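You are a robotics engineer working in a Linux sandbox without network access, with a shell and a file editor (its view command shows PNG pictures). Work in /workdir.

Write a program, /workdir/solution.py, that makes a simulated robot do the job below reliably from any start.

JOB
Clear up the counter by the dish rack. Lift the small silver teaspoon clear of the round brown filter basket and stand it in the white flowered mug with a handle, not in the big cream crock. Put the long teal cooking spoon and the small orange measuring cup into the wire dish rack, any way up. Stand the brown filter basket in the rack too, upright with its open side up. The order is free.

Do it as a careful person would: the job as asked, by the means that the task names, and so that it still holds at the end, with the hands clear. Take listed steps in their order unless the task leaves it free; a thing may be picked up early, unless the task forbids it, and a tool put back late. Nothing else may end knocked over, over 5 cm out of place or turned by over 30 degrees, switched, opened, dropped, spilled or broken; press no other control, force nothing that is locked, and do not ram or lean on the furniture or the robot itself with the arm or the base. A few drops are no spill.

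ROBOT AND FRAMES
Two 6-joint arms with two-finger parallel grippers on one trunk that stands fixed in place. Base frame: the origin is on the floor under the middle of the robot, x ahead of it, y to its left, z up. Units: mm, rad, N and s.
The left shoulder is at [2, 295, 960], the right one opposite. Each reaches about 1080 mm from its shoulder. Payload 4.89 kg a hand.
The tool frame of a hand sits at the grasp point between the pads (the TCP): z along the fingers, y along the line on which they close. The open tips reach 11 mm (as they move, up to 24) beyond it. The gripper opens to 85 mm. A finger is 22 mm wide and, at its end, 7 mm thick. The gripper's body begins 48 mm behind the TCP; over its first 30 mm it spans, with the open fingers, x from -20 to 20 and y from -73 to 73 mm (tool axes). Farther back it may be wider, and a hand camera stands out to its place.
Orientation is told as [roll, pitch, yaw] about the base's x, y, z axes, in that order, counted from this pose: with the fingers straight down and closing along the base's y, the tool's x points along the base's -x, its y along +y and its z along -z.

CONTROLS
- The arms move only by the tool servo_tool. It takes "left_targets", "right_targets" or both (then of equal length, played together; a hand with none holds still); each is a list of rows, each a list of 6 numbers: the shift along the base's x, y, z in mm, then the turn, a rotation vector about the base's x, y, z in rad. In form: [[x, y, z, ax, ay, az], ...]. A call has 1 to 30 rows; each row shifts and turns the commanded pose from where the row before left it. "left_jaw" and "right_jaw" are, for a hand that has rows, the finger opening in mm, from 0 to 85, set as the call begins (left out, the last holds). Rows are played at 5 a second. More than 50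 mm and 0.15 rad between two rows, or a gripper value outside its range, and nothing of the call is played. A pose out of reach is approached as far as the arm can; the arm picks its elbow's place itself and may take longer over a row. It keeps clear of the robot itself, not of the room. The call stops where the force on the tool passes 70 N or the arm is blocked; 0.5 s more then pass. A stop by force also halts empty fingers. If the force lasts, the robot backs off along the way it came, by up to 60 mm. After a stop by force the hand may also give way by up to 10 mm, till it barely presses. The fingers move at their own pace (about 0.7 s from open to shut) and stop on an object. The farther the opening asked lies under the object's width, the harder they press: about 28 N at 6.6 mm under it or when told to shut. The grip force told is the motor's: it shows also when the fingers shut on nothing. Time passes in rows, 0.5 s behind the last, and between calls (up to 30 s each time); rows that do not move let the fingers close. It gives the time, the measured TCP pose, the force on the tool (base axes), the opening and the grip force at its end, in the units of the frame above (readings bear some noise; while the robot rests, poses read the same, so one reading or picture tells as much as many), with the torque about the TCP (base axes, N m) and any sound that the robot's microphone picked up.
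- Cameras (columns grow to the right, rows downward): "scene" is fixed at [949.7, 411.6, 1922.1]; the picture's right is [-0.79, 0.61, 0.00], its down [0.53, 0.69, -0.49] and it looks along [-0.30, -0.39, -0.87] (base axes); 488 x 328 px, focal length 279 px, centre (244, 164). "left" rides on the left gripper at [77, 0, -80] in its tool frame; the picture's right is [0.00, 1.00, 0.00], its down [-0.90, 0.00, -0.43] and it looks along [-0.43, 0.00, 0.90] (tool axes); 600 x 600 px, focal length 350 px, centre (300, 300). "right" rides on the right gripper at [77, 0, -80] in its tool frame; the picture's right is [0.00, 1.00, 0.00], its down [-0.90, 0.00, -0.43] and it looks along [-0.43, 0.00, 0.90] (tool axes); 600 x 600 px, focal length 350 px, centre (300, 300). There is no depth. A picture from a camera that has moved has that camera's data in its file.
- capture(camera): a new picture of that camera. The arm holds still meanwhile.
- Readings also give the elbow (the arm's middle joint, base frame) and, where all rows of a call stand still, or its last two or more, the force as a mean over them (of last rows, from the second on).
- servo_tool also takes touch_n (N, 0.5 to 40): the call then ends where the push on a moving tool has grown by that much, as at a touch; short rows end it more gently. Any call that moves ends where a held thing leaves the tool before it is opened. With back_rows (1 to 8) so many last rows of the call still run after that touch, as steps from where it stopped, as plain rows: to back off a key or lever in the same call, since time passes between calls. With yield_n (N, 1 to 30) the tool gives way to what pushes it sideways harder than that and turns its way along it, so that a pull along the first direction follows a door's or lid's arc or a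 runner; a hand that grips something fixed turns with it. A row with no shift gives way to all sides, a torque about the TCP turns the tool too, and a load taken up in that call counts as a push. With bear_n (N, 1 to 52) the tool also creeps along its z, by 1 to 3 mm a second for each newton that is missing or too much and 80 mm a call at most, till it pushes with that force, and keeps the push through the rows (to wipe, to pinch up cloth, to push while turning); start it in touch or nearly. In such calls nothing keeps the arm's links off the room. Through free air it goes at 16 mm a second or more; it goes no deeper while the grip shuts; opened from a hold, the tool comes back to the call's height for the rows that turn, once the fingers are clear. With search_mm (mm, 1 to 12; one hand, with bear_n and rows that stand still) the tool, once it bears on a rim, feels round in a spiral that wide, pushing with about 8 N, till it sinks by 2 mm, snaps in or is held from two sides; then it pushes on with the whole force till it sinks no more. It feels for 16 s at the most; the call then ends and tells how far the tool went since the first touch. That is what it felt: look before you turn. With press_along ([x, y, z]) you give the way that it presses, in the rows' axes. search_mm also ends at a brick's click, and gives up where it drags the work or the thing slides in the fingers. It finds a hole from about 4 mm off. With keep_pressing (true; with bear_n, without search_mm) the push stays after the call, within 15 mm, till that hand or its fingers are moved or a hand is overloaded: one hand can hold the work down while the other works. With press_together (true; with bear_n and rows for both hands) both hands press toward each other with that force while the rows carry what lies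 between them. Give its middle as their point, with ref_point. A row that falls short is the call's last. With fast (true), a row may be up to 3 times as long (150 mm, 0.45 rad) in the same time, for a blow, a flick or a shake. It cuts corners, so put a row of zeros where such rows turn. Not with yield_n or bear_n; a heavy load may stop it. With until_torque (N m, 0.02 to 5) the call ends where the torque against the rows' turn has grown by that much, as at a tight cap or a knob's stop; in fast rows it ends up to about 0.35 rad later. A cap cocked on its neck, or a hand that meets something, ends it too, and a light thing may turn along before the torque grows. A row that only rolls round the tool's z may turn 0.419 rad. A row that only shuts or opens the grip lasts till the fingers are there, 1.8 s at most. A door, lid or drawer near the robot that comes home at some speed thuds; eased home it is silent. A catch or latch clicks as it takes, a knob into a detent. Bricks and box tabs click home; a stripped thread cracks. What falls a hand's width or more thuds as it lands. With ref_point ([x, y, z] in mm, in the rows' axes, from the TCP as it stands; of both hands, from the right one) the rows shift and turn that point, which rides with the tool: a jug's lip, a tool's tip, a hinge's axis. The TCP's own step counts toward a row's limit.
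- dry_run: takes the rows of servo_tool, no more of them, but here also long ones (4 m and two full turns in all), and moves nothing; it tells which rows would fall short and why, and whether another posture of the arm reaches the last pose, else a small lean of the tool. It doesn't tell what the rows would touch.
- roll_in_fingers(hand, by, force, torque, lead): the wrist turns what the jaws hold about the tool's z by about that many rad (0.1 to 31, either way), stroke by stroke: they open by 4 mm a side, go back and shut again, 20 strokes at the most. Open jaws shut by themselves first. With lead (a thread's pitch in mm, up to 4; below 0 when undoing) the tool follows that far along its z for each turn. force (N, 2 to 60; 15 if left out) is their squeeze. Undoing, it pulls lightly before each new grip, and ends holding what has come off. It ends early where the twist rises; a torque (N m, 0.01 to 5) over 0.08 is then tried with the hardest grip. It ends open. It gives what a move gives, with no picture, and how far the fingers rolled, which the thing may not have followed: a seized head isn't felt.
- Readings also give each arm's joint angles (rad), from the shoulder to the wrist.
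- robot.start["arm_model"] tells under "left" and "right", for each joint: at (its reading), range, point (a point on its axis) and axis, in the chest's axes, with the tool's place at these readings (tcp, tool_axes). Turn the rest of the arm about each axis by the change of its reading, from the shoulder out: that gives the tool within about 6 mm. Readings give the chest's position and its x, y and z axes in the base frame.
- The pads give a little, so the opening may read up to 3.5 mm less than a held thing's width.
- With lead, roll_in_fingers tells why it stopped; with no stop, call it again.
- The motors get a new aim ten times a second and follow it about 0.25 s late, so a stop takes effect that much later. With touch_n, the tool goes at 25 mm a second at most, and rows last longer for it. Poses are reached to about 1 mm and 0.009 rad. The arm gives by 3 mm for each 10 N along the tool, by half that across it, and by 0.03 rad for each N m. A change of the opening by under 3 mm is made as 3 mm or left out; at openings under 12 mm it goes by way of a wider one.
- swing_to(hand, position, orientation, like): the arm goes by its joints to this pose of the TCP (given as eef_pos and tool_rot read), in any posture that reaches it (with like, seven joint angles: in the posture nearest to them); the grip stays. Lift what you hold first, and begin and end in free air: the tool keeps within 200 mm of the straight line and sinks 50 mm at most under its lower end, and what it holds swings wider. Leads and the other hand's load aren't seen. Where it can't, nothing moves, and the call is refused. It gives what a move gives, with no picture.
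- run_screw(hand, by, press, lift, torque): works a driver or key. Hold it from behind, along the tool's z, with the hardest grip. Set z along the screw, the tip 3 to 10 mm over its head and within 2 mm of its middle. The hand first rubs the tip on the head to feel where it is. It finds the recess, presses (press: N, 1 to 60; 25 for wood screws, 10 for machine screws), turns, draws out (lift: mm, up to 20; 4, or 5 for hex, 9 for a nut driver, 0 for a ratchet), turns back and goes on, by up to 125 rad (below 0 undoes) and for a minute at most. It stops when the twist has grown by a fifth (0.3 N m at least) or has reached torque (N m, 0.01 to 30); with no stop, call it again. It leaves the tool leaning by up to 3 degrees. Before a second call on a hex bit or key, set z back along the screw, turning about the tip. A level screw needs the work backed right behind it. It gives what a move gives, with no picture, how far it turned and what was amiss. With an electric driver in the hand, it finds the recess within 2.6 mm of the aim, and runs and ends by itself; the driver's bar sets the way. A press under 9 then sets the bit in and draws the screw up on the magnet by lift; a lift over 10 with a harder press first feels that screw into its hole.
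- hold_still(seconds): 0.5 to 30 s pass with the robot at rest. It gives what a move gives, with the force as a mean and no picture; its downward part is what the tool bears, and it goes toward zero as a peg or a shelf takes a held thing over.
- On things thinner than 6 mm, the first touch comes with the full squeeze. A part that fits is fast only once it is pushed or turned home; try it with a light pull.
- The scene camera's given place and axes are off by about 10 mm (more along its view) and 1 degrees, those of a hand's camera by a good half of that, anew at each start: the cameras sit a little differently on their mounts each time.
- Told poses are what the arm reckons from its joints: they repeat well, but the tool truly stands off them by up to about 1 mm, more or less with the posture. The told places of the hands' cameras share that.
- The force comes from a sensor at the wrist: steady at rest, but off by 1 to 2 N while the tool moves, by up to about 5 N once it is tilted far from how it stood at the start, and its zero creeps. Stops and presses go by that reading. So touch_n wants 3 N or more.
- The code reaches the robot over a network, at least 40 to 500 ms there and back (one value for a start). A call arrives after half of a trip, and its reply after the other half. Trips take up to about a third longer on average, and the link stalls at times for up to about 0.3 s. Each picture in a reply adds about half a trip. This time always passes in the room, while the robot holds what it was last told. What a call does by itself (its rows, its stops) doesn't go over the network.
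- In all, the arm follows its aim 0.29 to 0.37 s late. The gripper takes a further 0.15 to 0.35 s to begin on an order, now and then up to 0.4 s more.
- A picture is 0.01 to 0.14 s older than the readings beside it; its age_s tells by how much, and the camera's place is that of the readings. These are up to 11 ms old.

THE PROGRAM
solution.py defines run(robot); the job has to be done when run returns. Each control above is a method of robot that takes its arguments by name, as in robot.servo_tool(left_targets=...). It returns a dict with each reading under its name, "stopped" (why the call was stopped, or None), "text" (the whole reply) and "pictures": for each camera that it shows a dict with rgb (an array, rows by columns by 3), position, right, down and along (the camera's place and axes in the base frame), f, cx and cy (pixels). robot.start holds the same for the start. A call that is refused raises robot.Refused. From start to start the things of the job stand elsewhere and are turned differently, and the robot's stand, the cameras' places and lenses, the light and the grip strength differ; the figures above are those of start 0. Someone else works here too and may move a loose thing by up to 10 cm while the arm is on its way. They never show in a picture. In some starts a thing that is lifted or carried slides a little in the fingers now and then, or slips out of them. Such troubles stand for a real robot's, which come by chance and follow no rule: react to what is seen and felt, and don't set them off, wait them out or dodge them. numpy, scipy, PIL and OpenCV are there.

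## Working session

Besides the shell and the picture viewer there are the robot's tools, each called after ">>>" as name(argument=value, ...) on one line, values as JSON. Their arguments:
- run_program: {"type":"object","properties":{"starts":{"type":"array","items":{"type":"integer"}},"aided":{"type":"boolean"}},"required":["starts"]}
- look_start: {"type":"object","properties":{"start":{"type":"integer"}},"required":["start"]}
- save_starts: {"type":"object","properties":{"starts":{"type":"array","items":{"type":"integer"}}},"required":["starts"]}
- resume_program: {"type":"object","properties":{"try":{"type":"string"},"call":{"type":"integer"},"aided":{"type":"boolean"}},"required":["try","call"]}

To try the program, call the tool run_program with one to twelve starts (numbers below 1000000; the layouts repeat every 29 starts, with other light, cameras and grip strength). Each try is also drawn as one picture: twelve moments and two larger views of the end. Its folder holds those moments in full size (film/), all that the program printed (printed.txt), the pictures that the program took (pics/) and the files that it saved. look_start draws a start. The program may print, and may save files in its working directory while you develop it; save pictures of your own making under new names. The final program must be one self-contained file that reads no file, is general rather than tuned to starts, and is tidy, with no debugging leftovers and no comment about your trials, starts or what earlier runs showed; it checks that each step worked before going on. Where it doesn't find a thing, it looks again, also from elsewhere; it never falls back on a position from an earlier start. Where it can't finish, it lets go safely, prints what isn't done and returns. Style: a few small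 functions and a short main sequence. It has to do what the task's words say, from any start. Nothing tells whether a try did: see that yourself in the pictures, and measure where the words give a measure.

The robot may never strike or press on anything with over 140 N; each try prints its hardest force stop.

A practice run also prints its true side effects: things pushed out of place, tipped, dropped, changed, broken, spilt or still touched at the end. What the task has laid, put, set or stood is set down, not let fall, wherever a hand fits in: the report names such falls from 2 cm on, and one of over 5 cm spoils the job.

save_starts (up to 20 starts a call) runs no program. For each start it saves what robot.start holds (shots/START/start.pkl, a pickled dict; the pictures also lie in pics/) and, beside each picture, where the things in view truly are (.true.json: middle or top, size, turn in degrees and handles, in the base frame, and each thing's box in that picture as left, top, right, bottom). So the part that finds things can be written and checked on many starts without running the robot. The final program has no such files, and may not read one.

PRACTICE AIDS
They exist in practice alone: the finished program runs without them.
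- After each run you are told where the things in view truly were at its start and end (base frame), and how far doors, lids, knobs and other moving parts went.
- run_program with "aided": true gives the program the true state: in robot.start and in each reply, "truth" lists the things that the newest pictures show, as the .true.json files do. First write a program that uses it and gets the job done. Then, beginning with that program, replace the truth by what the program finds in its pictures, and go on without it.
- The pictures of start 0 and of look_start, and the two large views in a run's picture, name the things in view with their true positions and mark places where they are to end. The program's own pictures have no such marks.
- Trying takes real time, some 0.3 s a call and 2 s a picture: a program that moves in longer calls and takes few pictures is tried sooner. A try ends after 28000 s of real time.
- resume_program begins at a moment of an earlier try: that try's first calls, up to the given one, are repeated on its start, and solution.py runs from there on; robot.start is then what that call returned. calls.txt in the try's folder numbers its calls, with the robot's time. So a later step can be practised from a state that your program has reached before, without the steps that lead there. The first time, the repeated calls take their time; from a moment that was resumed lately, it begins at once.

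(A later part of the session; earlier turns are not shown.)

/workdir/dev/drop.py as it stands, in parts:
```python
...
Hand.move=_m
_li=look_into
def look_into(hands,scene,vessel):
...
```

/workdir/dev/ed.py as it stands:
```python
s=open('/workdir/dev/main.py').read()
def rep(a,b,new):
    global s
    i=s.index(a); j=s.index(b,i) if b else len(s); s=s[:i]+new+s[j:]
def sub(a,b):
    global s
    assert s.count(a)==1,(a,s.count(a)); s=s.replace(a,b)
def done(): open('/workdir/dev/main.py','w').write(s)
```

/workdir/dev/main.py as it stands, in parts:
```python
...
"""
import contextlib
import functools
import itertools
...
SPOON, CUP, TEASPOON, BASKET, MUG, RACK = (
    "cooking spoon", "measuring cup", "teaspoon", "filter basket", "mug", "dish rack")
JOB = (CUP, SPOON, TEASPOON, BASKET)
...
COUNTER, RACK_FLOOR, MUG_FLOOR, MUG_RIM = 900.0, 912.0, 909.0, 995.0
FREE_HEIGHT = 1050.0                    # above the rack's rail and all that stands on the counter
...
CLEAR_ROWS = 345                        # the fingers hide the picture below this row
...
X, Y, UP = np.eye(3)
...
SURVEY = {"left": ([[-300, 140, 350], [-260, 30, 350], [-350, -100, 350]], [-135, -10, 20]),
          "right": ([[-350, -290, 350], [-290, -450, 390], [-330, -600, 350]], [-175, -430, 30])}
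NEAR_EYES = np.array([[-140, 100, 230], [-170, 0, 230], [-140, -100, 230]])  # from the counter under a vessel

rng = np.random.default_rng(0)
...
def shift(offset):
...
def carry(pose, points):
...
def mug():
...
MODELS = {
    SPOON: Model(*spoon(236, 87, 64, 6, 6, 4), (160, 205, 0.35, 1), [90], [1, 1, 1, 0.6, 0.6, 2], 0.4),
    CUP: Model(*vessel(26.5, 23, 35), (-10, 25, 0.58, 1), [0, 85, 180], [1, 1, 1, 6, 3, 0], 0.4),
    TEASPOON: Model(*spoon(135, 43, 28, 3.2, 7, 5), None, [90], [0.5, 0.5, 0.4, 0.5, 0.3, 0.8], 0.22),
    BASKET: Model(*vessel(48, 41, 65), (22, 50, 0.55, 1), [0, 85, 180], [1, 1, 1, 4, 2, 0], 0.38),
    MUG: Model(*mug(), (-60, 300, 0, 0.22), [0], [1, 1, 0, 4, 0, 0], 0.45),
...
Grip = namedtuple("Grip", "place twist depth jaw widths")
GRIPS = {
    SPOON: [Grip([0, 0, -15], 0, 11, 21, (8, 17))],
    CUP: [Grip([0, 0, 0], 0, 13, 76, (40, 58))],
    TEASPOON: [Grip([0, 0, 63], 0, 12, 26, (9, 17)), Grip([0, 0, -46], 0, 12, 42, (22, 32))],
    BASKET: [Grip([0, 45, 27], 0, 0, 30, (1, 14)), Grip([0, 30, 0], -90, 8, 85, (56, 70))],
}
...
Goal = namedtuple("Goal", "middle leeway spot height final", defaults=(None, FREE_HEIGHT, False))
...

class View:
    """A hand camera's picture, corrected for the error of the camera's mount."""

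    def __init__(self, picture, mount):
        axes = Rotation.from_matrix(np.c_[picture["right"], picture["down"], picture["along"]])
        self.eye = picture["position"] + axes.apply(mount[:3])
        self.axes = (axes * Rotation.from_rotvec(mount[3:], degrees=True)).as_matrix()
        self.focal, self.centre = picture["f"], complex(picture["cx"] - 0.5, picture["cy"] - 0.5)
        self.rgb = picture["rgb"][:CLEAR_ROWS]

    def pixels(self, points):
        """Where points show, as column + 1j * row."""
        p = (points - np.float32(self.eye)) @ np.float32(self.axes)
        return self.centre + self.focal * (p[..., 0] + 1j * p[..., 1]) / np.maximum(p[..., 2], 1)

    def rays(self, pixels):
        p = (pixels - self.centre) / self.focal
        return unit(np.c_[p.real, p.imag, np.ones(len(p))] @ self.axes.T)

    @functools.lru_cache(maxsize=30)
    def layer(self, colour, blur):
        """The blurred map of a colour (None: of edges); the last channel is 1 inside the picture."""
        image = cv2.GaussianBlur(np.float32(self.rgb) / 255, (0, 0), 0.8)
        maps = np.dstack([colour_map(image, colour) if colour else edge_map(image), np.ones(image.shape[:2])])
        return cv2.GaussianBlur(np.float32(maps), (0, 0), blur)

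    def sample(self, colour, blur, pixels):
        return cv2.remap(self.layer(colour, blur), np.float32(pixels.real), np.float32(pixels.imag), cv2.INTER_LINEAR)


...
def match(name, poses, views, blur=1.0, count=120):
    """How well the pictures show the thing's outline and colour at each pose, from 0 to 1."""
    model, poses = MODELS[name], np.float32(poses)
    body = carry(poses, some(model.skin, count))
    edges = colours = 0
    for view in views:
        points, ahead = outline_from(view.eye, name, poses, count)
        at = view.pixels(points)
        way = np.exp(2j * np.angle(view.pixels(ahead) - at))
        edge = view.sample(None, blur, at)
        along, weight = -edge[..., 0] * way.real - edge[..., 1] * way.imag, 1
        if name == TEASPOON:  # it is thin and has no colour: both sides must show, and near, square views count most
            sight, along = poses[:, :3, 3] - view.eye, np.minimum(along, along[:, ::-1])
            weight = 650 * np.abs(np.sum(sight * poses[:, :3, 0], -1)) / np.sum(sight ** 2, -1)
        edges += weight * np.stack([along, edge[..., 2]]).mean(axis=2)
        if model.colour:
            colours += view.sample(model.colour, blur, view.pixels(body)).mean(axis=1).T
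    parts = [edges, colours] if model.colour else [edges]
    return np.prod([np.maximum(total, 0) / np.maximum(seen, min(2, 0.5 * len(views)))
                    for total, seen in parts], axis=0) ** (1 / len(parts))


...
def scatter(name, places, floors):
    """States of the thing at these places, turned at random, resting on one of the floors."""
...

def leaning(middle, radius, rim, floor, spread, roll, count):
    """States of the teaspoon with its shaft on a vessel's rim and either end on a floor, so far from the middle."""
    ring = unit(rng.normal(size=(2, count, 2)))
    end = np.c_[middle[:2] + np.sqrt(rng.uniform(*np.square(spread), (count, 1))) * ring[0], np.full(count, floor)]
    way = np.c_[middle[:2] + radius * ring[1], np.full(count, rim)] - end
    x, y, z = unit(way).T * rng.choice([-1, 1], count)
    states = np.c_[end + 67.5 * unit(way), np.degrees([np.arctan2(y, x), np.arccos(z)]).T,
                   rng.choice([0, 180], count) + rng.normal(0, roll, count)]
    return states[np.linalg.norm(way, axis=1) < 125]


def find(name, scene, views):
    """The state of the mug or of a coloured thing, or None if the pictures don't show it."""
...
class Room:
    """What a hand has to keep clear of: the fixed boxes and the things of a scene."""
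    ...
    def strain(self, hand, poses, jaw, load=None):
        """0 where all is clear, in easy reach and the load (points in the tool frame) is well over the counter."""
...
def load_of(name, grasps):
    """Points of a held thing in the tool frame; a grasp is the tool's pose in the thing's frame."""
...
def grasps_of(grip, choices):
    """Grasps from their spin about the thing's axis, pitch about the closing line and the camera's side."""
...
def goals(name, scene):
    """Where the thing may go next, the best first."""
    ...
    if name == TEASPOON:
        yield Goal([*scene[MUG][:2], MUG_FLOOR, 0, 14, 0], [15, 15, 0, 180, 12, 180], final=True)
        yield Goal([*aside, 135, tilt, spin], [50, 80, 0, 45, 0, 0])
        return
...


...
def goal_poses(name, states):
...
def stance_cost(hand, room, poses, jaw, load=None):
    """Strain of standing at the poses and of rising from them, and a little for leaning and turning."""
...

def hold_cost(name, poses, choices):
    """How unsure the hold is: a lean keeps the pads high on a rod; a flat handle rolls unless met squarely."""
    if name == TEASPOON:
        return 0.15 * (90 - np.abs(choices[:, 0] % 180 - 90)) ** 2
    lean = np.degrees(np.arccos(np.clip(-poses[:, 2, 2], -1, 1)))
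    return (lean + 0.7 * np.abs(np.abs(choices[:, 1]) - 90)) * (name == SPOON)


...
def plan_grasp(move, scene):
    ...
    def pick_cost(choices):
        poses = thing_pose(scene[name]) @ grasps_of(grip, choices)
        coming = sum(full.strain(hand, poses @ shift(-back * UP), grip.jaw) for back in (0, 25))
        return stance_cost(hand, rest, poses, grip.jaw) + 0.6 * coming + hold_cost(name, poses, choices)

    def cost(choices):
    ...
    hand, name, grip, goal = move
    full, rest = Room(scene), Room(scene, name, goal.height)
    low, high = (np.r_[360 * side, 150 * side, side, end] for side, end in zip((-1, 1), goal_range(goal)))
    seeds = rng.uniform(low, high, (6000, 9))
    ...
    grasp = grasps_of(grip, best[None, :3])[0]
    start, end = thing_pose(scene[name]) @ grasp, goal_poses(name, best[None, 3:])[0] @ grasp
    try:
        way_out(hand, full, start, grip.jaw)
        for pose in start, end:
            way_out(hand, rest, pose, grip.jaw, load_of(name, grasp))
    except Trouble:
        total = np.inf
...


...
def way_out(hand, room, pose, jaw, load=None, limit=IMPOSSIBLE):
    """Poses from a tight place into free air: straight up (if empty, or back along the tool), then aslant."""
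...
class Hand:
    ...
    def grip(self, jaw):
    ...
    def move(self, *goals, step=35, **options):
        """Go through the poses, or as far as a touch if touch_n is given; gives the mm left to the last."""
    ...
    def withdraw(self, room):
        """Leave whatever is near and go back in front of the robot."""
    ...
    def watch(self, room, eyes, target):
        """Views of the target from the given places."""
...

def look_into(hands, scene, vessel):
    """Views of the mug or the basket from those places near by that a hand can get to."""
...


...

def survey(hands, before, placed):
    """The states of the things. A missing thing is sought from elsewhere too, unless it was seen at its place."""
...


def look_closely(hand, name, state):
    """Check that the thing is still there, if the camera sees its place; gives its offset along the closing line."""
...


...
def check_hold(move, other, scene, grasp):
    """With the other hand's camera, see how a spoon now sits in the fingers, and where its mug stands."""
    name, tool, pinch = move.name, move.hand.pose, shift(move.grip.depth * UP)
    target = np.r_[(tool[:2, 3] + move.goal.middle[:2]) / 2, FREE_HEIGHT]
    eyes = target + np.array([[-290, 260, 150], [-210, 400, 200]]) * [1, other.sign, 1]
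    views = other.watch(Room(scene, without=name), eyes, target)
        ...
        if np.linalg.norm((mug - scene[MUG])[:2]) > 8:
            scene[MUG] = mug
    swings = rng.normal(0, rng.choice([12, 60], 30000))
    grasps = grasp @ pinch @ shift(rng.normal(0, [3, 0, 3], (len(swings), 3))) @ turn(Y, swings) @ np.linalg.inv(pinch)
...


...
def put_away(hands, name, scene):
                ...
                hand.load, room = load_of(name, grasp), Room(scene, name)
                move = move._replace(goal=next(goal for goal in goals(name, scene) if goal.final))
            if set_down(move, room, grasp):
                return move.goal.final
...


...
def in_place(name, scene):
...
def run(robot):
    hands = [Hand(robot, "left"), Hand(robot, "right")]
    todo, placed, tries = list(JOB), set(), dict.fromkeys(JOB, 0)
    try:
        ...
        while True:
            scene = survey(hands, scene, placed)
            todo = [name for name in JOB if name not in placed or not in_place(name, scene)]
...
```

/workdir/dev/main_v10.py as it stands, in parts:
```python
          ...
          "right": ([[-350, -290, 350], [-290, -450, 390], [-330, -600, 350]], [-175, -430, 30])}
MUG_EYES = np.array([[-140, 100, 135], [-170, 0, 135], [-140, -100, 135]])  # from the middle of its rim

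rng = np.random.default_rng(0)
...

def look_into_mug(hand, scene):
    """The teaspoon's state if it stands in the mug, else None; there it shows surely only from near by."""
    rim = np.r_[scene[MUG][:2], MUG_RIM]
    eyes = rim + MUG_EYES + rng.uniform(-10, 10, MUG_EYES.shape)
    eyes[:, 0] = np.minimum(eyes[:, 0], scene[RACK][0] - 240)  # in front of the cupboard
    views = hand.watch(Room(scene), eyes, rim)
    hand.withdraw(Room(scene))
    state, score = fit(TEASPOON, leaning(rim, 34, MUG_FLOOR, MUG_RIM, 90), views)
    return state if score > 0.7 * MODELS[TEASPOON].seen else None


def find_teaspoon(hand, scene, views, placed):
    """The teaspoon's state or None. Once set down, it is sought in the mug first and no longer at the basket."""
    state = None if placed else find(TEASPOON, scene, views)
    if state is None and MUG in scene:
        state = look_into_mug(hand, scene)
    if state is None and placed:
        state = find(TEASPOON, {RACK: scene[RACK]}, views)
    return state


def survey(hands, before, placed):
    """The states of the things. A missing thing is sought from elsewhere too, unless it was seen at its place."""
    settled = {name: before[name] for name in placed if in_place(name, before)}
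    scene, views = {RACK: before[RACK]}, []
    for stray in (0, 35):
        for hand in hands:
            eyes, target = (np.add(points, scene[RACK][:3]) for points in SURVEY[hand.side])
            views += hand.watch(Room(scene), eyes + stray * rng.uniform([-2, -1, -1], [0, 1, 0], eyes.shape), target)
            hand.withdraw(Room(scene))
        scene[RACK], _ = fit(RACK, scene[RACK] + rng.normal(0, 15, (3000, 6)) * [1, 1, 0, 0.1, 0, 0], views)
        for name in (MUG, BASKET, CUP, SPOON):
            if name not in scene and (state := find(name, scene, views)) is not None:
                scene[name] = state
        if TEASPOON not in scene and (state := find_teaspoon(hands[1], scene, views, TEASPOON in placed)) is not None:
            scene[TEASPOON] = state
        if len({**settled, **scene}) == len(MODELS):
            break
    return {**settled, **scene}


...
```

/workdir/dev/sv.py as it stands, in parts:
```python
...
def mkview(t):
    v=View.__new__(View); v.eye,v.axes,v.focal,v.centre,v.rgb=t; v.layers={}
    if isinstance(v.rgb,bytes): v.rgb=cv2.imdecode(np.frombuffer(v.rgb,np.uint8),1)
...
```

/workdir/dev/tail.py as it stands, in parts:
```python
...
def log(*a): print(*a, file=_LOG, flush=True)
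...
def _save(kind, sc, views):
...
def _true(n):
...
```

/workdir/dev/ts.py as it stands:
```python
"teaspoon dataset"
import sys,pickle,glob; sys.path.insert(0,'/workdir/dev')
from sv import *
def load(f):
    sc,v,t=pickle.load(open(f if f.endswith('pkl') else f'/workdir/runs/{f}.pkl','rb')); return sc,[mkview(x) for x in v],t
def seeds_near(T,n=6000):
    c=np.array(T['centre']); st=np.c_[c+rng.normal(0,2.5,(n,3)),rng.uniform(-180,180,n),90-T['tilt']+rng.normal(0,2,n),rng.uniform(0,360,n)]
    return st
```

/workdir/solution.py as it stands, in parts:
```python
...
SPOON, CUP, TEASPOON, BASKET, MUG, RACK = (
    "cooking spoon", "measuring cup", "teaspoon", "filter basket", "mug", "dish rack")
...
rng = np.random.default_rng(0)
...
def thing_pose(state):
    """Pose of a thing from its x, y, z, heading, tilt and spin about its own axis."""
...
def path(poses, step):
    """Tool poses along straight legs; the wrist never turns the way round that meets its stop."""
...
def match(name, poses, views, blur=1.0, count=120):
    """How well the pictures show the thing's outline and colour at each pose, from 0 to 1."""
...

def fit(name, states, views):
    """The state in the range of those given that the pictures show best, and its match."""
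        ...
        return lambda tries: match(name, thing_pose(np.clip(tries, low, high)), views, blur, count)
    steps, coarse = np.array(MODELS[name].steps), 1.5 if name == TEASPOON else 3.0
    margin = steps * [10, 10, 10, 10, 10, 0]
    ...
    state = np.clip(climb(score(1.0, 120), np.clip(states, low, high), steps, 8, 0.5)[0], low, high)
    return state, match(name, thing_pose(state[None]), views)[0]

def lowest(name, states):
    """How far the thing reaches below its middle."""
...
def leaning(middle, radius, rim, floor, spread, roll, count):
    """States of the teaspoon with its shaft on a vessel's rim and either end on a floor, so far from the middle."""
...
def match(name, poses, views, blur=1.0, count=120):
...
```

>>> resume_program(try="037_start305", call=280, aided=true)

```text
start 305: the program ran to its end; ended at 1393 s after 250 calls; force stops 0; side effects: none; picture: runs/038_start305/film.png
truly, at the start (base frame, mm): teaspoon middle [860.0, -91.0, 969.0], turned 180.0 degrees; mug middle [812.0, -269.0, 948.0], turned 40.0 degrees; cooking spoon middle [695.0, 147.0, 911.0], turned -177.0 degrees; dish rack top [905.0, 185.0, 911.0], turned 180.0 degrees; coffee filter basket middle [860.0, -90.0, 933.0], turned 180.0 degrees; quarter cup measure middle [658.0, -73.0, 918.0], turned -103.0 degrees
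truly, at the end (base frame, mm): teaspoon middle [774.0, -43.0, 912.0], turned -155.0 degrees; mug middle [812.0, -269.0, 948.0], turned 40.0 degrees; cooking spoon middle [695.0, 147.0, 911.0], turned -177.0 degrees; dish rack top [905.0, 185.0, 911.0], turned 180.0 degrees; coffee filter basket middle [860.0, -90.0, 933.0], turned -180.0 degrees; quarter cup measure middle [658.0, -73.0, 918.0], turned -103.0 degrees; glass cupboard left door middle [888.0, -276.0, 1459.0], turned to 0.0 degrees (shut 0.0, open 95.0)
truly, parts that move: glass cupboard left door turns from 0 (shut) to 95 (open) degrees: 0 at the start, 0 to 0 on the way, 0 at the end; towel drawer slides from 0 (shut) to 402 (open) mm: -0 at the start, -0 to -0 on the way, -0 at the end
face up -46 0 2 z 924.2 F 9.8 w 27.2 OK
face up -46 0 4 z 924.1 F 12.7 w 27.2 OK
face up 63 0 2 z 924.9 F 6.0 w 14.3 lift
face up 63 0 4 z 924.7 F 10.3 w 14.3 lift
face up 10 0 4 z 924.6 F 11.2 w 10.4 turn
face up -46 20 2 z 926.4 F 10.0 w 27.2 OK
face up -46 20 4 z 926.3 F 12.5 w 27.2 OK
face up 63 20 2 z 927.5 F 8.1 w 0.0 miss
face up 63 20 4 z 926.6 F 10.7 w 0.0 miss
face up 10 20 4 z 926.5 F 10.8 w 0.0 miss
face up -46 -20 2 z 926.9 F 8.0 w 28.0 OK
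face up -46 -20 4 z 926.4 F 10.9 w 27.2 OK
face up 63 -20 2 z 927.0 F 4.8 w 14.0 OK
face up 63 -20 4 z 927.0 F 9.8 w 14.0 OK
face up 10 -20 4 z 927.1 F 8.0 w 9.2 OK
face up -46 0 2 z 924.3 F 8.6 w 27.2 OK
face up -46 0 4 z 924.1 F 12.8 w 27.2 OK
face up 63 0 2 z 924.7 F 7.3 w 14.3 lift
face up 63 0 4 z 924.8 F 9.2 w 14.3 turn
lost {'name': 'teaspoon', 'centre': [774.0, -43.0, 912.0], 'size': [28.0, 135.0, 8.0], 'yaw': -155.0, 'tilt': 11, 'foot_top_z': [896.0, 928.0]}
```

>>> resume_program(try="037_start301", call=130, aided=true)

```text
start 301: the program ran to its end; ended at 1186 s after 360 calls; force stops 0; side effects: none; picture: runs/039_start301/film.png
truly, at the start (base frame, mm): teaspoon middle [910.0, -142.0, 969.0], turned 180.0 degrees; mug middle [768.0, -423.0, 948.0], turned -156.0 degrees; cooking spoon middle [745.0, 97.0, 911.0], turned -177.0 degrees; dish rack top [955.0, 135.0, 911.0], turned 180.0 degrees; coffee filter basket middle [910.0, -140.0, 933.0], turned 180.0 degrees; quarter cup measure middle [847.0, -260.0, 918.0], turned 110.0 degrees
truly, at the end (base frame, mm): teaspoon middle [720.0, -175.0, 903.0], turned 11.0 degrees; mug middle [768.0, -423.0, 948.0], turned -156.0 degrees; cooking spoon middle [745.0, 97.0, 911.0], turned -177.0 degrees; dish rack top [955.0, 135.0, 911.0], turned 180.0 degrees; coffee filter basket middle [910.0, -140.0, 933.0], turned 180.0 degrees; quarter cup measure middle [847.0, -260.0, 918.0], turned 110.0 degrees; drain board middle [965.0, 135.0, 908.0], turned 180.0 degrees; dish rack middle [995.0, 135.0, 962.0], turned 180.0 degrees
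truly, parts that move: glass cupboard left door turns from 0 (shut) to 95 (open) degrees: 0 at the start, 0 to 0 on the way, 0 at the end; towel drawer slides from 0 (shut) to 402 (open) mm: -0 at the start, -0 to -0 on the way, -0 at the end
face down -46 0 2 z 927.4 F 16.1 w 18.5 lift
face down -46 0 4 z 926.2 F 16.6 w 20.3 lift
face down 63 0 2 z 923.8 F 7.2 w 14.3 OK
face down 63 0 4 z 923.8 F 9.9 w 14.3 OK
face down 10 0 4 z 924.0 F 10.0 w 10.5 OK
face down -46 20 2 z 932.1 F 21.0 w 0.0 miss
face down -46 20 4 z 932.2 F 23.3 w 0.0 miss
face down 63 20 2 z 926.2 F 6.5 w 14.0 OK
face down 63 20 4 z 926.4 F 10.0 w 14.0 OK
face down 10 20 4 z 926.3 F 8.7 w 9.4 OK
face down -46 -20 2 z 932.2 F 20.5 w 0.0 miss
face down -46 -20 4 z 930.3 F 20.6 w 11.9 lift
face down 63 -20 2 z 926.2 F 7.9 w 0.0 miss
face down 63 -20 4 z 925.8 F 9.3 w 0.0 miss
face down 10 -20 4 z 926.3 F 9.0 w 10.5 OK
face down -46 0 2 z 928.6 F 16.8 w 16.1 lift
face down -46 0 4 z 927.2 F 17.7 w 18.5 lift
face down 63 0 2 z 924.2 F 6.3 w 14.3 OK
face down 63 0 4 z 924.3 F 10.1 w 14.3 OK
face down 10 0 4 z 924.0 F 10.4 w 10.5 OK
face down -46 20 2 z 931.3 F 19.0 w 0.0 miss
face down -46 20 4 z 932.2 F 24.5 w 0.0 miss
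face down 63 20 2 z 926.2 F 5.6 w 14.0 OK
face down 63 20 4 z 926.6 F 11.5 w 14.0 OK
face down 10 20 4 z 926.1 F 9.9 w 9.4 OK
face down -46 -20 2 z 931.8 F 20.1 w 0.0 miss
face down -46 -20 4 z 931.8 F 23.4 w 0.0 miss
face down 63 -20 2 z 926.4 F 6.2 w 0.0 miss
face down 63 -20 4 z 926.3 F 8.9 w 0.0 miss
face down 10 -20 4 z 926.3 F 9.4 w 10.5 OK
```

```bash
cd /workdir && cp dev/main_v10.py solution.py; cat > /tmp/e.py <<'E'
import sys; sys.path.insert(0,'/workdir/dev')
from ed import *
rep('def fit(name, states, views):','    steps, coarse','''def fit(name, states, views, former=()):
    """The state in the range of those given that the views show best and former views don't, and its match."""
    def score(blur, count):
        def gain(tries):
            poses = thing_pose(np.clip(tries, low, high))
            return match(name, poses, views, blur, count) - (match(name, poses, former, blur, count) if former else 0)
        return gain
''')
sub("    return state, match(name, thing_pose(state[None]), views)[0]","    return state, score(1.0, 120)(state[None])[0]")
done()
E
python3 /tmp/e.py; cat > dev/df.py <<'E'
import sys,glob,time; sys.path.insert(0,'/workdir/dev')
from ts import *
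from multiprocessing import Pool
np.set_printoptions(precision=0,suppress=True,linewidth=220)
def lying(middle,low,high,floor,count,sway):
    st=np.c_[middle[:2]+rng.uniform(low,high,(count,2)),np.full(count,floor),rng.uniform(-180,180,count),90+sway*rng.integers(-1,2,count),rng.choice([0,180],count)]
    st[:,2]+=lowest(TEASPOON,st); return st
def H(sc):
    b=sc[BASKET]; rim=b[2]+32.5
    yield lying(b,-40,40,rim,60000,0)
    yield leaning(b,43,rim,rim-60,(0,37),20,40000)
    yield leaning(b,47,rim+2,903,(50,160),20,200000)
    yield lying(sc[RACK],[-300,-250],[0,-140],900,150000,11)
    yield lying(sc[RACK],[-300,-660],[0,-230],900,250000,0)
def one(a):
    f0,f=a; _,F,_=load(f0); sc,V,T=load(f); t=T.get(TEASPOON); out=''; t0=time.time(); best=None
    for st in H(sc):
        s,m=fit(TEASPOON,st,V,F); e=np.linalg.norm(s[:3]-t['centre']) if t else -1
        out+=' %.2f%s'%(m,'*' if 0<=e<8 else ' ')
        if best is None or m>best[0]: best=(m,s)
    return f'{f[-18:]} {len(V)} {out} | {best[1]} true {t and (t["centre"],t["tilt"])} {time.time()-t0:.0f}s'
if __name__=='__main__':
    jobs=[]
    for d in sorted(glob.glob(sys.argv[1])):
        fs=sorted(glob.glob(d+'/far*.pkl')); seen=set()
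        for f in fs[1:]:
            t=pickle.load(open(f,'rb'))[2].get(TEASPOON); k=t and tuple(np.round(np.array(t['centre'])/15))
            if k not in seen: seen.add(k); jobs.append((fs[0],f))
    with Pool(2) as p:
        for r in p.imap(one,jobs): print(r,flush=True)
E
timeout 570 python3 dev/df.py '/workdir/runs/037_*'
```

```text
start300/far04.pkl 6  0.07  0.06  0.10  0.23* 0.12  | [799. -68. 916.  47.  83.   8.] true ([801.0, -68.0, 912.0], 172) 37s
start301/far04.pkl 6  0.43* 0.18  0.20  0.10  0.13  | [ 910. -148.  969.   52.   92.    0.] true ([910.0, -146.0, 967.0], 176) 37s
start301/far07.pkl 6  0.10  0.12  0.15  0.25  0.34* | [ 761. -139.  905.   94.   91.    3.] true ([760.0, -135.0, 903.0], 177) 36s
start301/far16.pkl 6  0.10  0.12  0.13  0.10  0.10  | [ 957. -172.  944.  108.   52.  -29.] true ([793.0, -410.0, 961.0], 58) 36s
start301/far25.pkl 6  0.10  0.11  0.11  0.15  0.10  | [698.  -2. 909.  86. 104. 140.] true ([792.0, -414.0, 960.0], 56) 35s
start302/far04.pkl 6  0.09  0.09  0.11  0.10  0.34* | [ 775. -287.  905. -138.   93.    4.] true ([772.0, -289.0, 903.0], 177) 35s
start302/far10.pkl 6  0.09  0.08  0.10  0.10  0.09  | [ 905. -174.  951.  110.   46.  -40.] true ([794.0, -324.0, 965.0], 68) 37s
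start302/far16.pkl 6  0.08  0.05  0.11  0.09  0.08  | [ 915. -164.  936.  110.   50.  151.] true ([806.0, -330.0, 967.0], 68) 37s
start303/far04.pkl 6  0.07  0.09  0.09  0.26* 0.10  | [ 824. -133.  910.   51.   81.  180.] true ([823.0, -134.0, 912.0], 12) 36s
start304/far04.pkl 6  0.07  0.06  0.11  0.37* 0.37* | [727. -52. 904. 137.  91. 173.] true ([727.0, -52.0, 904.0], 0) 37s
start304/far09.pkl 6  0.07  0.07  0.10  0.09  0.29* | [ 802. -138.  904.  126.   92.  174.] true ([801.0, -138.0, 904.0], 0) 38s
start304/far14.pkl 6  0.07  0.06  0.09  0.09  0.27* | [ 813. -140.  904.  130.   90.  169.] true ([810.0, -139.0, 904.0], 0) 39s
start304/far32.pkl 6  0.07  0.07  0.11  0.11  0.11  | [ 916. -113.  935.  110.   51.  150.] true ([742.0, -402.0, 961.0], 127) 39s
start305/far04.pkl 6  0.08  0.10  0.09  0.12  0.32* | [ 791. -132.  903.  -27.   93.   44.] true ([789.0, -135.0, 904.0], 0) 39s
start305/far16.pkl 6  0.10  0.08  0.10  0.12  0.32* | [ 715. -148.  904.   88.   90.  180.] true ([714.0, -150.0, 904.0], 0) 38s
start305/far21.pkl 6  0.11  0.09  0.11  0.14  0.31* | [ 712. -150.  905.   92.   88.  180.] true ([712.0, -150.0, 904.0], 0) 38s
start306/far04.pkl 6  0.38* 0.22  0.16  0.11  0.11  | [ 794. -198.  967.   12.   87.  171.] true ([794.0, -199.0, 966.0], 7) 39s
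start306/far07.pkl 6  0.08  0.10  0.10  0.12  0.27* | [ 698. -223.  904.   91.   91.  172.] true ([698.0, -223.0, 904.0], 0) 39s
start306/far30.pkl 6  0.08  0.08  0.10  0.12  0.27* | [ 697. -223.  904.   91.   91.  180.] true ([696.0, -223.0, 904.0], 0) 42s
start307/far04.pkl 6  0.10  0.25* 0.15  0.08  0.10  | [ 861. -176.  946.   94.   51.  185.] true ([861.0, -175.0, 946.0], 41) 41s
start307/far09.pkl 6  0.07  0.05  0.12  0.10  0.11  | [ 917. -213.  935.  108.   52.  156.] true ([727.0, -473.0, 967.0], 71) 40s
```

```bash
cd /workdir && cat > /tmp/e.py <<'E'
import sys; sys.path.insert(0,'/workdir/dev')
from ed import *
sub("import contextlib\n","")
sub('''NEAR_EYES = np.array([[-140, 100, 230], [-170, 0, 230], [-140, -100, 230]])  # from the counter under a vessel
''','''MUG_EYES = np.array([[-140, 100, 135], [-170, 0, 135], [-140, -100, 135]])  # from the middle of its rim
''')
sub('''    TEASPOON: [Grip([0, 0, 63], 0, 12, 26, (9, 17)), Grip([0, 0, -46], 0, 12, 42, (22, 32))],
''','''    TEASPOON: [Grip([0, 0, 63], 0, 12, 26, (9, 17)), Grip([0, 0, 42], 0, 12, 26, (9, 17)),
               Grip([0, 0, -46], 0, 12, 42, (24, 32))],
''')
sub('''def leaning(middle''','''def lying(middle, low, high, floor, slope, count):
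    """States of the teaspoon on either face, level or at a slope, between low and high from the middle."""
    tilts = rng.choice([-90, 90], count) + slope * rng.integers(-1, 2, count)
    states = np.c_[middle[:2] + rng.uniform(low, high, (count, 2)), np.full(count, floor),
                   rng.uniform(-180, 180, count), tilts, np.full(count, 180)]
    states[:, 2] += lowest(TEASPOON, states)
    return states


def leaning(middle''')
rep('def look_into(','def survey','''def look_into_mug(hand, scene):
    """Views from near by; from afar the teaspoon hardly shows in the mug."""
    rim = np.r_[scene[MUG][:2], MUG_RIM]
    eyes = rim + MUG_EYES + rng.uniform(-10, 10, MUG_EYES.shape)
    eyes[:, 0] = np.minimum(eyes[:, 0], scene[RACK][0] - 240)  # in front of the cupboard
    views = hand.watch(Room(scene), eyes, rim)
    hand.withdraw(Room(scene))
    return views


def haunts(scene, former):
    """States in which the teaspoon may have landed; among other edges, only former views can tell it."""
    yield lying(scene[RACK], [-300, -660], [0, -230], COUNTER, 0, 250000)
    if former:
        yield lying(scene[RACK], [-300, -250], [0, -140], COUNTER, 11, 150000)
    if former and BASKET in scene:
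        basket, rim = scene[BASKET], scene[BASKET][2] + 32.5
        yield lying(basket, -40, 40, rim, 0, 60000)
        yield leaning(basket, 43, rim, rim - 60, (0, 37), 20, 40000)
        yield leaning(basket, 47, rim + 2, COUNTER + 3, (50, 160), 20, 200000)


def find_teaspoon(hand, scene, views, former, placed):
    """The teaspoon's state or None: it is sought across the basket, in the mug, and then where it may have fallen."""
    least, finds = 0.7 * MODELS[TEASPOON].seen, []
    if BASKET in scene and not placed:
        places = scene[BASKET][:2] + rng.uniform(-16, 16, (15000, 2))
        finds.append(fit(TEASPOON, scatter(TEASPOON, places, [scene[BASKET][2] + 32.5]), views))
        if finds[0][1] > 1.3 * MODELS[TEASPOON].seen:
            return finds[0][0]
    if MUG in scene and former:
        standing = leaning(scene[MUG], 34, MUG_RIM, MUG_FLOOR, (0, 28), 90, 40000)
        state, score = fit(TEASPOON, standing, look_into_mug(hand, scene))
        if score > least:
            return state
    finds += [fit(TEASPOON, states, views, former) for states in haunts(scene, former)]
    return max([(None, least), *finds], key=lambda found: found[1])[0]


''')
rep('def survey(','def look_closely','''def survey(hands, before, placed, former):
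    """The states of the things. A missing thing is sought from elsewhere too, unless it was seen at its place.

    The first views that show the teaspoon are kept in former.
    """
    settled = {name: before[name] for name in placed if in_place(name, before)}
    scene, views = {RACK: before[RACK]}, []
    for stray in (0, 35):
        for hand in hands:
            eyes, target = (np.add(points, scene[RACK][:3]) for points in SURVEY[hand.side])
            views += hand.watch(Room(scene), eyes + stray * rng.uniform([-2, -1, -1], [0, 1, 0], eyes.shape), target)
            hand.withdraw(Room(scene))
        scene[RACK], _ = fit(RACK, scene[RACK] + rng.normal(0, 15, (3000, 6)) * [1, 1, 0, 0.1, 0, 0], views)
        for name in (MUG, BASKET, CUP, SPOON, TEASPOON):
            if name not in scene:
                state = (find_teaspoon(hands[1], scene, views, former, name in placed) if name == TEASPOON else
                         find(name, scene, views))
                if state is not None:
                    scene[name] = state
        if len({**settled, **scene}) == len(MODELS):
            break
    if TEASPOON in scene and not former:
        former += views
    return {**settled, **scene}


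''')
sub("todo, placed, tries = list(JOB), set(), dict.fromkeys(JOB, 0)","todo, placed, tries, former = list(JOB), set(), dict.fromkeys(JOB, 0), []")
sub("scene = survey(hands, scene, placed)","scene = survey(hands, scene, placed, former)")
sub('''        yield Goal([*scene[MUG][:2], MUG_FLOOR, 0, 14, 0], [15, 15, 0, 180, 12, 180], final=True)
''','''        for lean in (14, 166):  # bowl down, or handle down if only the bowl can be gripped
            yield Goal([*scene[MUG][:2], MUG_FLOOR, 0, lean, 0], [15, 15, 0, 180, 12, 180], final=True)
''')
sub("            scene[MUG] = mug\n","            scene[MUG], goal.middle[:2] = mug, mug[:2]\n")
sub('''    name, tool, pinch = move.name, move.hand.pose, shift(move.grip.depth * UP)
    target = np.r_[(tool[:2, 3] + move.goal.middle[:2]) / 2, FREE_HEIGHT]
''','''    name, goal, tool, pinch = move.name, move.goal, move.hand.pose, shift(move.grip.depth * UP)
    target = np.r_[(tool[:2, 3] + goal.middle[:2]) / 2, FREE_HEIGHT]
''')
sub('''                move = move._replace(goal=next(goal for goal in goals(name, scene) if goal.final))
''','')
sub('''def hold_cost(name, poses, choices):
    """How unsure the hold is: a lean keeps the pads high on a rod; a flat handle rolls unless met squarely."""
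    if name == TEASPOON:
        return 0.15 * (90 - np.abs(choices[:, 0] % 180 - 90)) ** 2
    lean = np.degrees(np.arccos(np.clip(-poses[:, 2, 2], -1, 1)))
    return (lean + 0.7 * np.abs(np.abs(choices[:, 1]) - 90)) * (name == SPOON)
''','''def hold_cost(move, pose, tools, choices):
    """How unsure the hold is: a lean keeps the pads high on a rod; a flat handle rolls unless met squarely."""
    if move.name == TEASPOON:
        # On the counter only one edge stands high enough: face up the bowl's, face down that along the handle.
        raised = GRIPS[TEASPOON][2 if pose[2, 0] > 0 else 1]
        flush = (pose @ shift(move.grip.place))[2, 3] < COUNTER + 9 and move.grip is not raised
        return 0.15 * (90 - np.abs(choices[:, 0] % 180 - 90)) ** 2 + 120 * flush
    lean = np.degrees(np.arccos(np.clip(-tools[:, 2, 2], -1, 1)))
    return (lean + 0.7 * np.abs(np.abs(choices[:, 1]) - 90)) * (move.name == SPOON)
''')
sub('''        poses = thing_pose(scene[name]) @ grasps_of(grip, choices)
        coming = sum(full.strain(hand, poses @ shift(-back * UP), grip.jaw) for back in (0, 25))
        return stance_cost(hand, rest, poses, grip.jaw) + 0.6 * coming + hold_cost(name, poses, choices)
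''','''        tools = pose @ grasps_of(grip, choices)
        coming = sum(full.strain(hand, tools @ shift(-back * UP), grip.jaw) for back in (0, 25))
        return stance_cost(hand, rest, tools, grip.jaw) + 0.6 * coming + hold_cost(move, pose, tools, choices)
''')
sub("    full, rest = Room(scene), Room(scene, name, goal.height)\n","    pose, full, rest = thing_pose(scene[name]), Room(scene), Room(scene, name, goal.height)\n")
sub('''    start, end = thing_pose(scene[name]) @ grasp, goal_poses(name, best[None, 3:])[0] @ grasp
    try:
        way_out(hand, full, start, grip.jaw)
        for pose in start, end:
            way_out(hand, rest, pose, grip.jaw, load_of(name, grasp))
''','''    start, end = pose @ grasp, goal_poses(name, best[None, 3:])[0] @ grasp
    try:
        way_out(hand, full, start, grip.jaw)
        for tool in start, end:
            way_out(hand, rest, tool, grip.jaw, load_of(name, grasp))
''')
done()
E
python3 /tmp/e.py; awk 'length>120' dev/main.py
python3 - <<'E'
s=open('/workdir/dev/drop.py').read()
s=s[:s.index('_li=look_into')]+'''_li=look_into_mug
def look_into_mug(hand,scene):
    v=_li(hand,scene); _save("nearmug",scene,v); log("saved near",len(_SURVEYS)); return v
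_ft=find_teaspoon
_fit=fit
def fit(name,states,views,former=()):
    r=_fit(name,states,views,former)
    if name==TEASPOON: log("     fit",len(states),len(views),len(former),r[0],round(float(r[1]),2))
    return r
def find_teaspoon(hand,scene,views,former,placed):
    _save("far",scene,views); log("saved far",len(_SURVEYS))
    r=_ft(hand,scene,views,former,placed); log("TEASPOON",r,_true(TEASPOON)); return r
'''
open('/workdir/dev/drop.py','w').write(s)
E
cat > /tmp/m.py <<'E'
import sys,glob; sys.path.insert(0,'/workdir/dev')
from ts import *
for k in ('neg','pos'):
  o=[]
  for f in sorted(glob.glob(f'/workdir/runs/03[2-5]_*/{k}*.pkl')):
    sc,V,T=load(f)
    o.append('/'.join('%.2f'%fit(TEASPOON,leaning(sc[MUG],34,MUG_RIM,MUG_FLOOR,(0,28),90,40000),V[1:4])[1] for _ in range(2)))
  print(k,*o)
for f in sorted(glob.glob('/workdir/runs/037_*/nearmug*.pkl')):
    sc,V,T=load(f); t=T.get(TEASPOON); s,m=fit(TEASPOON,leaning(sc[MUG],34,MUG_RIM,MUG_FLOOR,(0,28),90,40000),V)
    print(f[23:26],f[-6:-4],'%.2f'%m,'IN' if t and np.linalg.norm((t['centre']-sc[MUG][:3])[:2])<45 else '',end='; ')
E
python3 /tmp/m.py
```

```text
neg 0.12/0.13 0.09/0.07 0.10/0.13 0.14/0.15 0.14/0.14 0.09/0.12 0.15/0.19 0.14/0.14
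pos 0.20/0.20 0.24/0.24 0.23/0.23 0.32/0.33 0.33/0.33 0.33/0.33 0.27/0.27 0.31/0.31 0.22/0.22 0.30/0.30 0.32/0.32
300 06 0.11 ; 300 16 0.08 ; 300 23 0.08 ; 301 12 0.14 ; 301 21 0.27 IN; 301 26 0.18 IN; 302 06 0.14 ; 302 12 0.30 IN; 302 17 0.34 IN; 303 06 0.14 ; 303 13 0.13 ; 303 17 0.12 ; 303 24 0.13 ; 303 28 0.15 ; 303 32 0.11 ; 304 06 0.06 ; 304 11 0.10 ; 304 16 0.09 ; 304 28 0.10 ; 304 33 0.13 IN; 304 35 0.12 IN; 304 39 0.19 IN; 305 13 0.13 ; 305 18 0.13 ; 305 23 0.13 ; 306 27 0.13 ; 307 10 0.38 IN; 
```

```bash
cd /workdir && cat > /tmp/m.py <<'E'
import sys,glob; sys.path.insert(0,'/workdir/dev')
from ts import *
np.set_printoptions(precision=0,suppress=True,linewidth=220)
rows=[]
for f in ('037_start304/nearmug33','037_start301/nearmug26','035_start258/neg02','035_start245/neg02'):
    sc,V,T=load(f); V=V[1:4] if len(V)>3 else V
    s,m=max((fit(TEASPOON,leaning(sc[MUG],34,MUG_RIM,MUG_FLOOR,(0,28),90,40000),V) for _ in range(3)),key=lambda r:r[1]); print(f,s,m,T.get(TEASPOON,{}).get('centre'))
    row=[]
    for draw in (0,1):
      for v in V:
        im=v.rgb.copy()
        if draw:
            for p in v.pixels(carry(thing_pose(s),MODELS[TEASPOON].outlines[0][:,0])): cv2.circle(im,(int(p.real),int(p.imag)),0,(0,255,0))
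        p=v.pixels(np.float32(sc[MUG][:3]+45*UP)); x,y=int(p.real),int(p.imag)
        row.append(np.pad(im,((150,150),(150,150),(0,0)))[y+40:y+260,x+40:x+260][::-1,::-1])
    rows.append(np.hstack(row))
cv2.imwrite('/tmp/a.png',np.vstack(rows)[...,::-1])
E
python3 /tmp/m.py
```

```text
037_start304/nearmug33 [ 748. -405.  960. -132.   35.   34.] 0.18495441473778507 [742.0, -402.0, 961.0]
037_start301/nearmug26 [ 792. -414.  960.    3.   35.   -6.] 0.25081083741822274 [792.0, -414.0, 960.0]
035_start258/neg02 [ 586. -423.  972.   62.  177.  191.] 0.19324574504837405 [810.0, -141.0, 969.0]
035_start245/neg02 [ 795. -521.  976.   20.  179.  -37.] 0.14045459158380358 [860.0, -191.0, 969.0]
```

View /tmp/a.png

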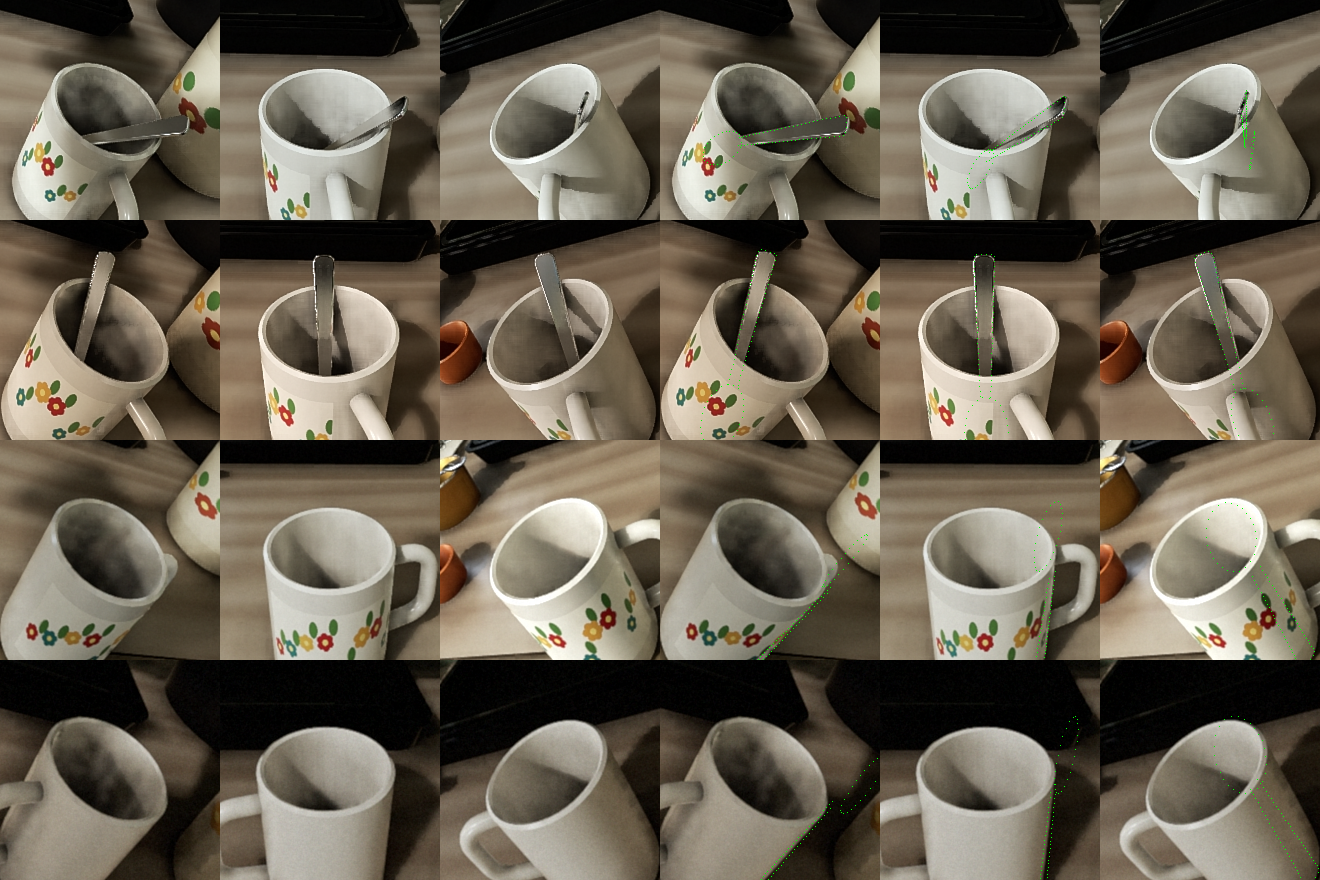

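```bash
cd /workdir && cat > /tmp/e.py <<'E'
import sys; sys.path.insert(0,'/workdir/dev')
from ed import *
sub('''        self.rgb = picture["rgb"][:CLEAR_ROWS]
''','''        self.rgb = picture["rgb"][:CLEAR_ROWS]
        self.hidden = 0  # outlines below this height don't count
''')
sub("        edge = view.sample(None, blur, at)\n","        edge = view.sample(None, blur, at) * (points[..., 2:] > view.hidden)\n")
sub('''    hand.withdraw(Room(scene))
    return views
''','''    hand.withdraw(Room(scene))
    for view in views:
        view.hidden = MUG_RIM - 25
    return views
''')
done()
E
python3 /tmp/e.py; sed -i 's/^class View:/class View:/' dev/main.py; grep -n "def mkview" -A4 dev/sv.py; sed -i 's/v=View.__new__(View);/v=View.__new__(View); v.hidden=0;/' dev/sv.py
cat > dev/mv4.py <<'E'
import sys,glob; sys.path.insert(0,'/workdir/dev')
from ts import *
from multiprocessing import Pool
def one(a):
    f,hid,n=a; sc,V,T=load(f); V=V[1:4] if len(V)>3 else V; t=T.get(TEASPOON)
    for v in V: v.hidden=MUG_RIM-hid
    return bool(t and np.linalg.norm((t['centre']-sc[MUG][:3])[:2])<45),[fit(TEASPOON,leaning(sc[MUG],34,MUG_RIM,MUG_FLOOR,(0,28),90,n),V)[1] for _ in range(2)]
if __name__=='__main__':
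    fs=sorted(glob.glob('/workdir/runs/03[2-5]_*/neg*.pkl')+glob.glob('/workdir/runs/03[2-5]_*/pos*.pkl')+glob.glob('/workdir/runs/0[34]*_*/nearmug*.pkl'))
    with Pool(2) as p:
      for hid,n in eval(sys.argv[1]):
        R=p.map(one,[(f,hid,n) for f in fs])
        print(hid,n,'neg',np.round(sorted(x for i,s in R if not i for x in s)[-8:],2),'pos',np.round(sorted(x for i,s in R if i for x in s)[:10],2),flush=True)
E
time python3 dev/mv4.py '[(15,40000),(25,40000),(40,40000),(25,150000)]'
```

```text
5:def mkview(t):
6-    v=View.__new__(View); v.eye,v.axes,v.focal,v.centre,v.rgb=t; v.layers={}
7-    if isinstance(v.rgb,bytes): v.rgb=cv2.imdecode(np.frombuffer(v.rgb,np.uint8),1)
8-    return v
9-def surveys(d):
15 40000 neg [0.2 0.2 0.2 0.2 0.2 0.2 0.2 0.2] pos [0.1 0.2 0.2 0.2 0.2 0.2 0.2 0.2 0.3 0.3]
25 40000 neg [0.2 0.2 0.2 0.2 0.2 0.2 0.2 0.2] pos [0.2 0.2 0.2 0.2 0.2 0.2 0.3 0.3 0.3 0.3]
40 40000 neg [0.2 0.2 0.2 0.2 0.2 0.2 0.2 0.2] pos [0.2 0.2 0.2 0.2 0.2 0.3 0.3 0.3 0.4 0.4]
25 150000 neg [0.2 0.2 0.2 0.2 0.2 0.2 0.2 0.2] pos [0.2 0.2 0.2 0.2 0.2 0.3 0.3 0.3 0.3 0.4]
real	4m29.792s
user	8m28.528s
sys	0m0.740s
```

```bash
cd /workdir && cat > dev/mv4.py <<'E'
import sys,glob; sys.path.insert(0,'/workdir/dev')
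from ts import *
from multiprocessing import Pool
_layer=View.layer
def one(a):
    f,hid,n,k=a; sc,V,T=load(f); V=V[1:4] if len(V)>3 else V; t=T.get(TEASPOON)
    View.layer=lambda s,c,b:_layer(s,c,b*(k if b>1 else 1))
    for v in V: v.hidden=MUG_RIM-hid
    R=[fit(TEASPOON,leaning(sc[MUG],34,MUG_RIM,MUG_FLOOR,(0,28),90,n),V) for _ in range(2)]
    return bool(t and np.linalg.norm((t['centre']-sc[MUG][:3])[:2])<45),[(m,'%.2f%s'%(m,'vh'[int(s[4]>90)])+f[f.index('start')+5:][:3]) for s,m in R]
if __name__=='__main__':
    fs=sorted(glob.glob('/workdir/runs/03[2-5]_*/neg*.pkl')+glob.glob('/workdir/runs/03[2-5]_*/pos*.pkl')+glob.glob('/workdir/runs/0[34]*_*/nearmug*.pkl'))
    with Pool(2) as p:
      for c in eval(sys.argv[1]):
        R=p.map(one,[(f,*c) for f in fs])
        print(c,'neg',*[x[1] for x in sorted(x for i,s in R if not i for x in s)[-7:]],'\n      pos',*[x[1] for x in sorted(x for i,s in R if i for x in s)[:10]],flush=True)
E
time python3 dev/mv4.py '[(25,40000,1),(25,40000,2),(40,40000,2),(50,40000,2),(40,40000,3)]'
```

```text
(25, 40000, 1) neg 0.17h303 0.18v305 0.19h303 0.19v305 0.19v244 0.20v305 0.20v244 
      pos 0.19v304 0.20v304 0.21v304 0.22v304 0.22v304 0.22v304 0.26v237 0.26v237 0.33v238 0.34v238
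(25, 40000, 2) neg 0.18v305 0.18v303 0.18h303 0.19h303 0.20v244 0.20v305 0.20v244 
      pos 0.20v304 0.22v304 0.22v304 0.22v304 0.22v304 0.26v237 0.26v237 0.28v301 0.33v238 0.33v304
(40, 40000, 2) neg 0.18v305 0.19h303 0.19v244 0.19v244 0.19h258 0.19h303 0.19v305 
      pos 0.19v304 0.21v304 0.21v304 0.21v304 0.24v304 0.32v304 0.32v237 0.33v237 0.35v238 0.38v238
(50, 40000, 2) neg 0.16h301 0.17h303 0.18h305 0.18h301 0.18v303 0.18v305 0.19v303 
      pos 0.17v304 0.19v304 0.21v304 0.22v304 0.27v301 0.29v304 0.30v304 0.30v237 0.30v237 0.34v254
(40, 40000, 3) neg 0.19v303 0.19v305 0.19v244 0.19h303 0.19v305 0.19h303 0.19h303 
      pos 0.20v304 0.20v304 0.21v304 0.21v304 0.21v304 0.22v304 0.33v237 0.33v237 0.35v258 0.35v258
real	4m12.040s
user	8m0.052s
sys	0m0.480s
```

```bash
cd /workdir && sed -i 's/f,hid,n,k=a/f,hid,n,k,rad,sp=a/; s/leaning(sc\[MUG\],34,MUG_RIM,MUG_FLOOR,(0,28),90,n)/leaning(sc[MUG],rad,MUG_RIM,MUG_FLOOR,sp,90,n)/' dev/mv4.py; time python3 dev/mv4.py '[(40,40000,1,33,(0,35)),(40,100000,1,33,(0,35)),(40,100000,2,33,(0,35)),(40,100000,1,30,(0,35))]'
```

```text
(40, 40000, 1, 33, (0, 35)) neg 0.18v305 0.18v303 0.19v244 0.19h303 0.19v244 0.19v305 0.19v305 
      pos 0.21v304 0.22v304 0.28v304 0.28v304 0.32v237 0.33v237 0.34v304 0.35v238 0.35v238 0.36v304
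(40, 100000, 1, 33, (0, 35)) neg 0.18v303 0.18v305 0.18h305 0.18v305 0.18v244 0.19v244 0.19v305 
      pos 0.23v304 0.25v304 0.26v304 0.27v304 0.32v237 0.32v237 0.36v238 0.36v304 0.36v304 0.37v238
(40, 100000, 2, 33, (0, 35)) neg 0.19h303 0.19h303 0.19v244 0.19v305 0.19v305 0.20h303 0.20h305 
      pos 0.20v304 0.21v304 0.21v304 0.22v304 0.22v304 0.33v237 0.33v237 0.36v304 0.38v238 0.38v238
(40, 100000, 1, 30, (0, 35)) neg 0.18v305 0.18v303 0.18v244 0.18v244 0.18h258 0.19v305 0.19v305 
      pos 0.26v304 0.26v304 0.27v304 0.27v304 0.33v237 0.33v237 0.36v304 0.36v304 0.38v238 0.38v238
real	5m24.769s
user	10m7.541s
sys	0m0.566s
```

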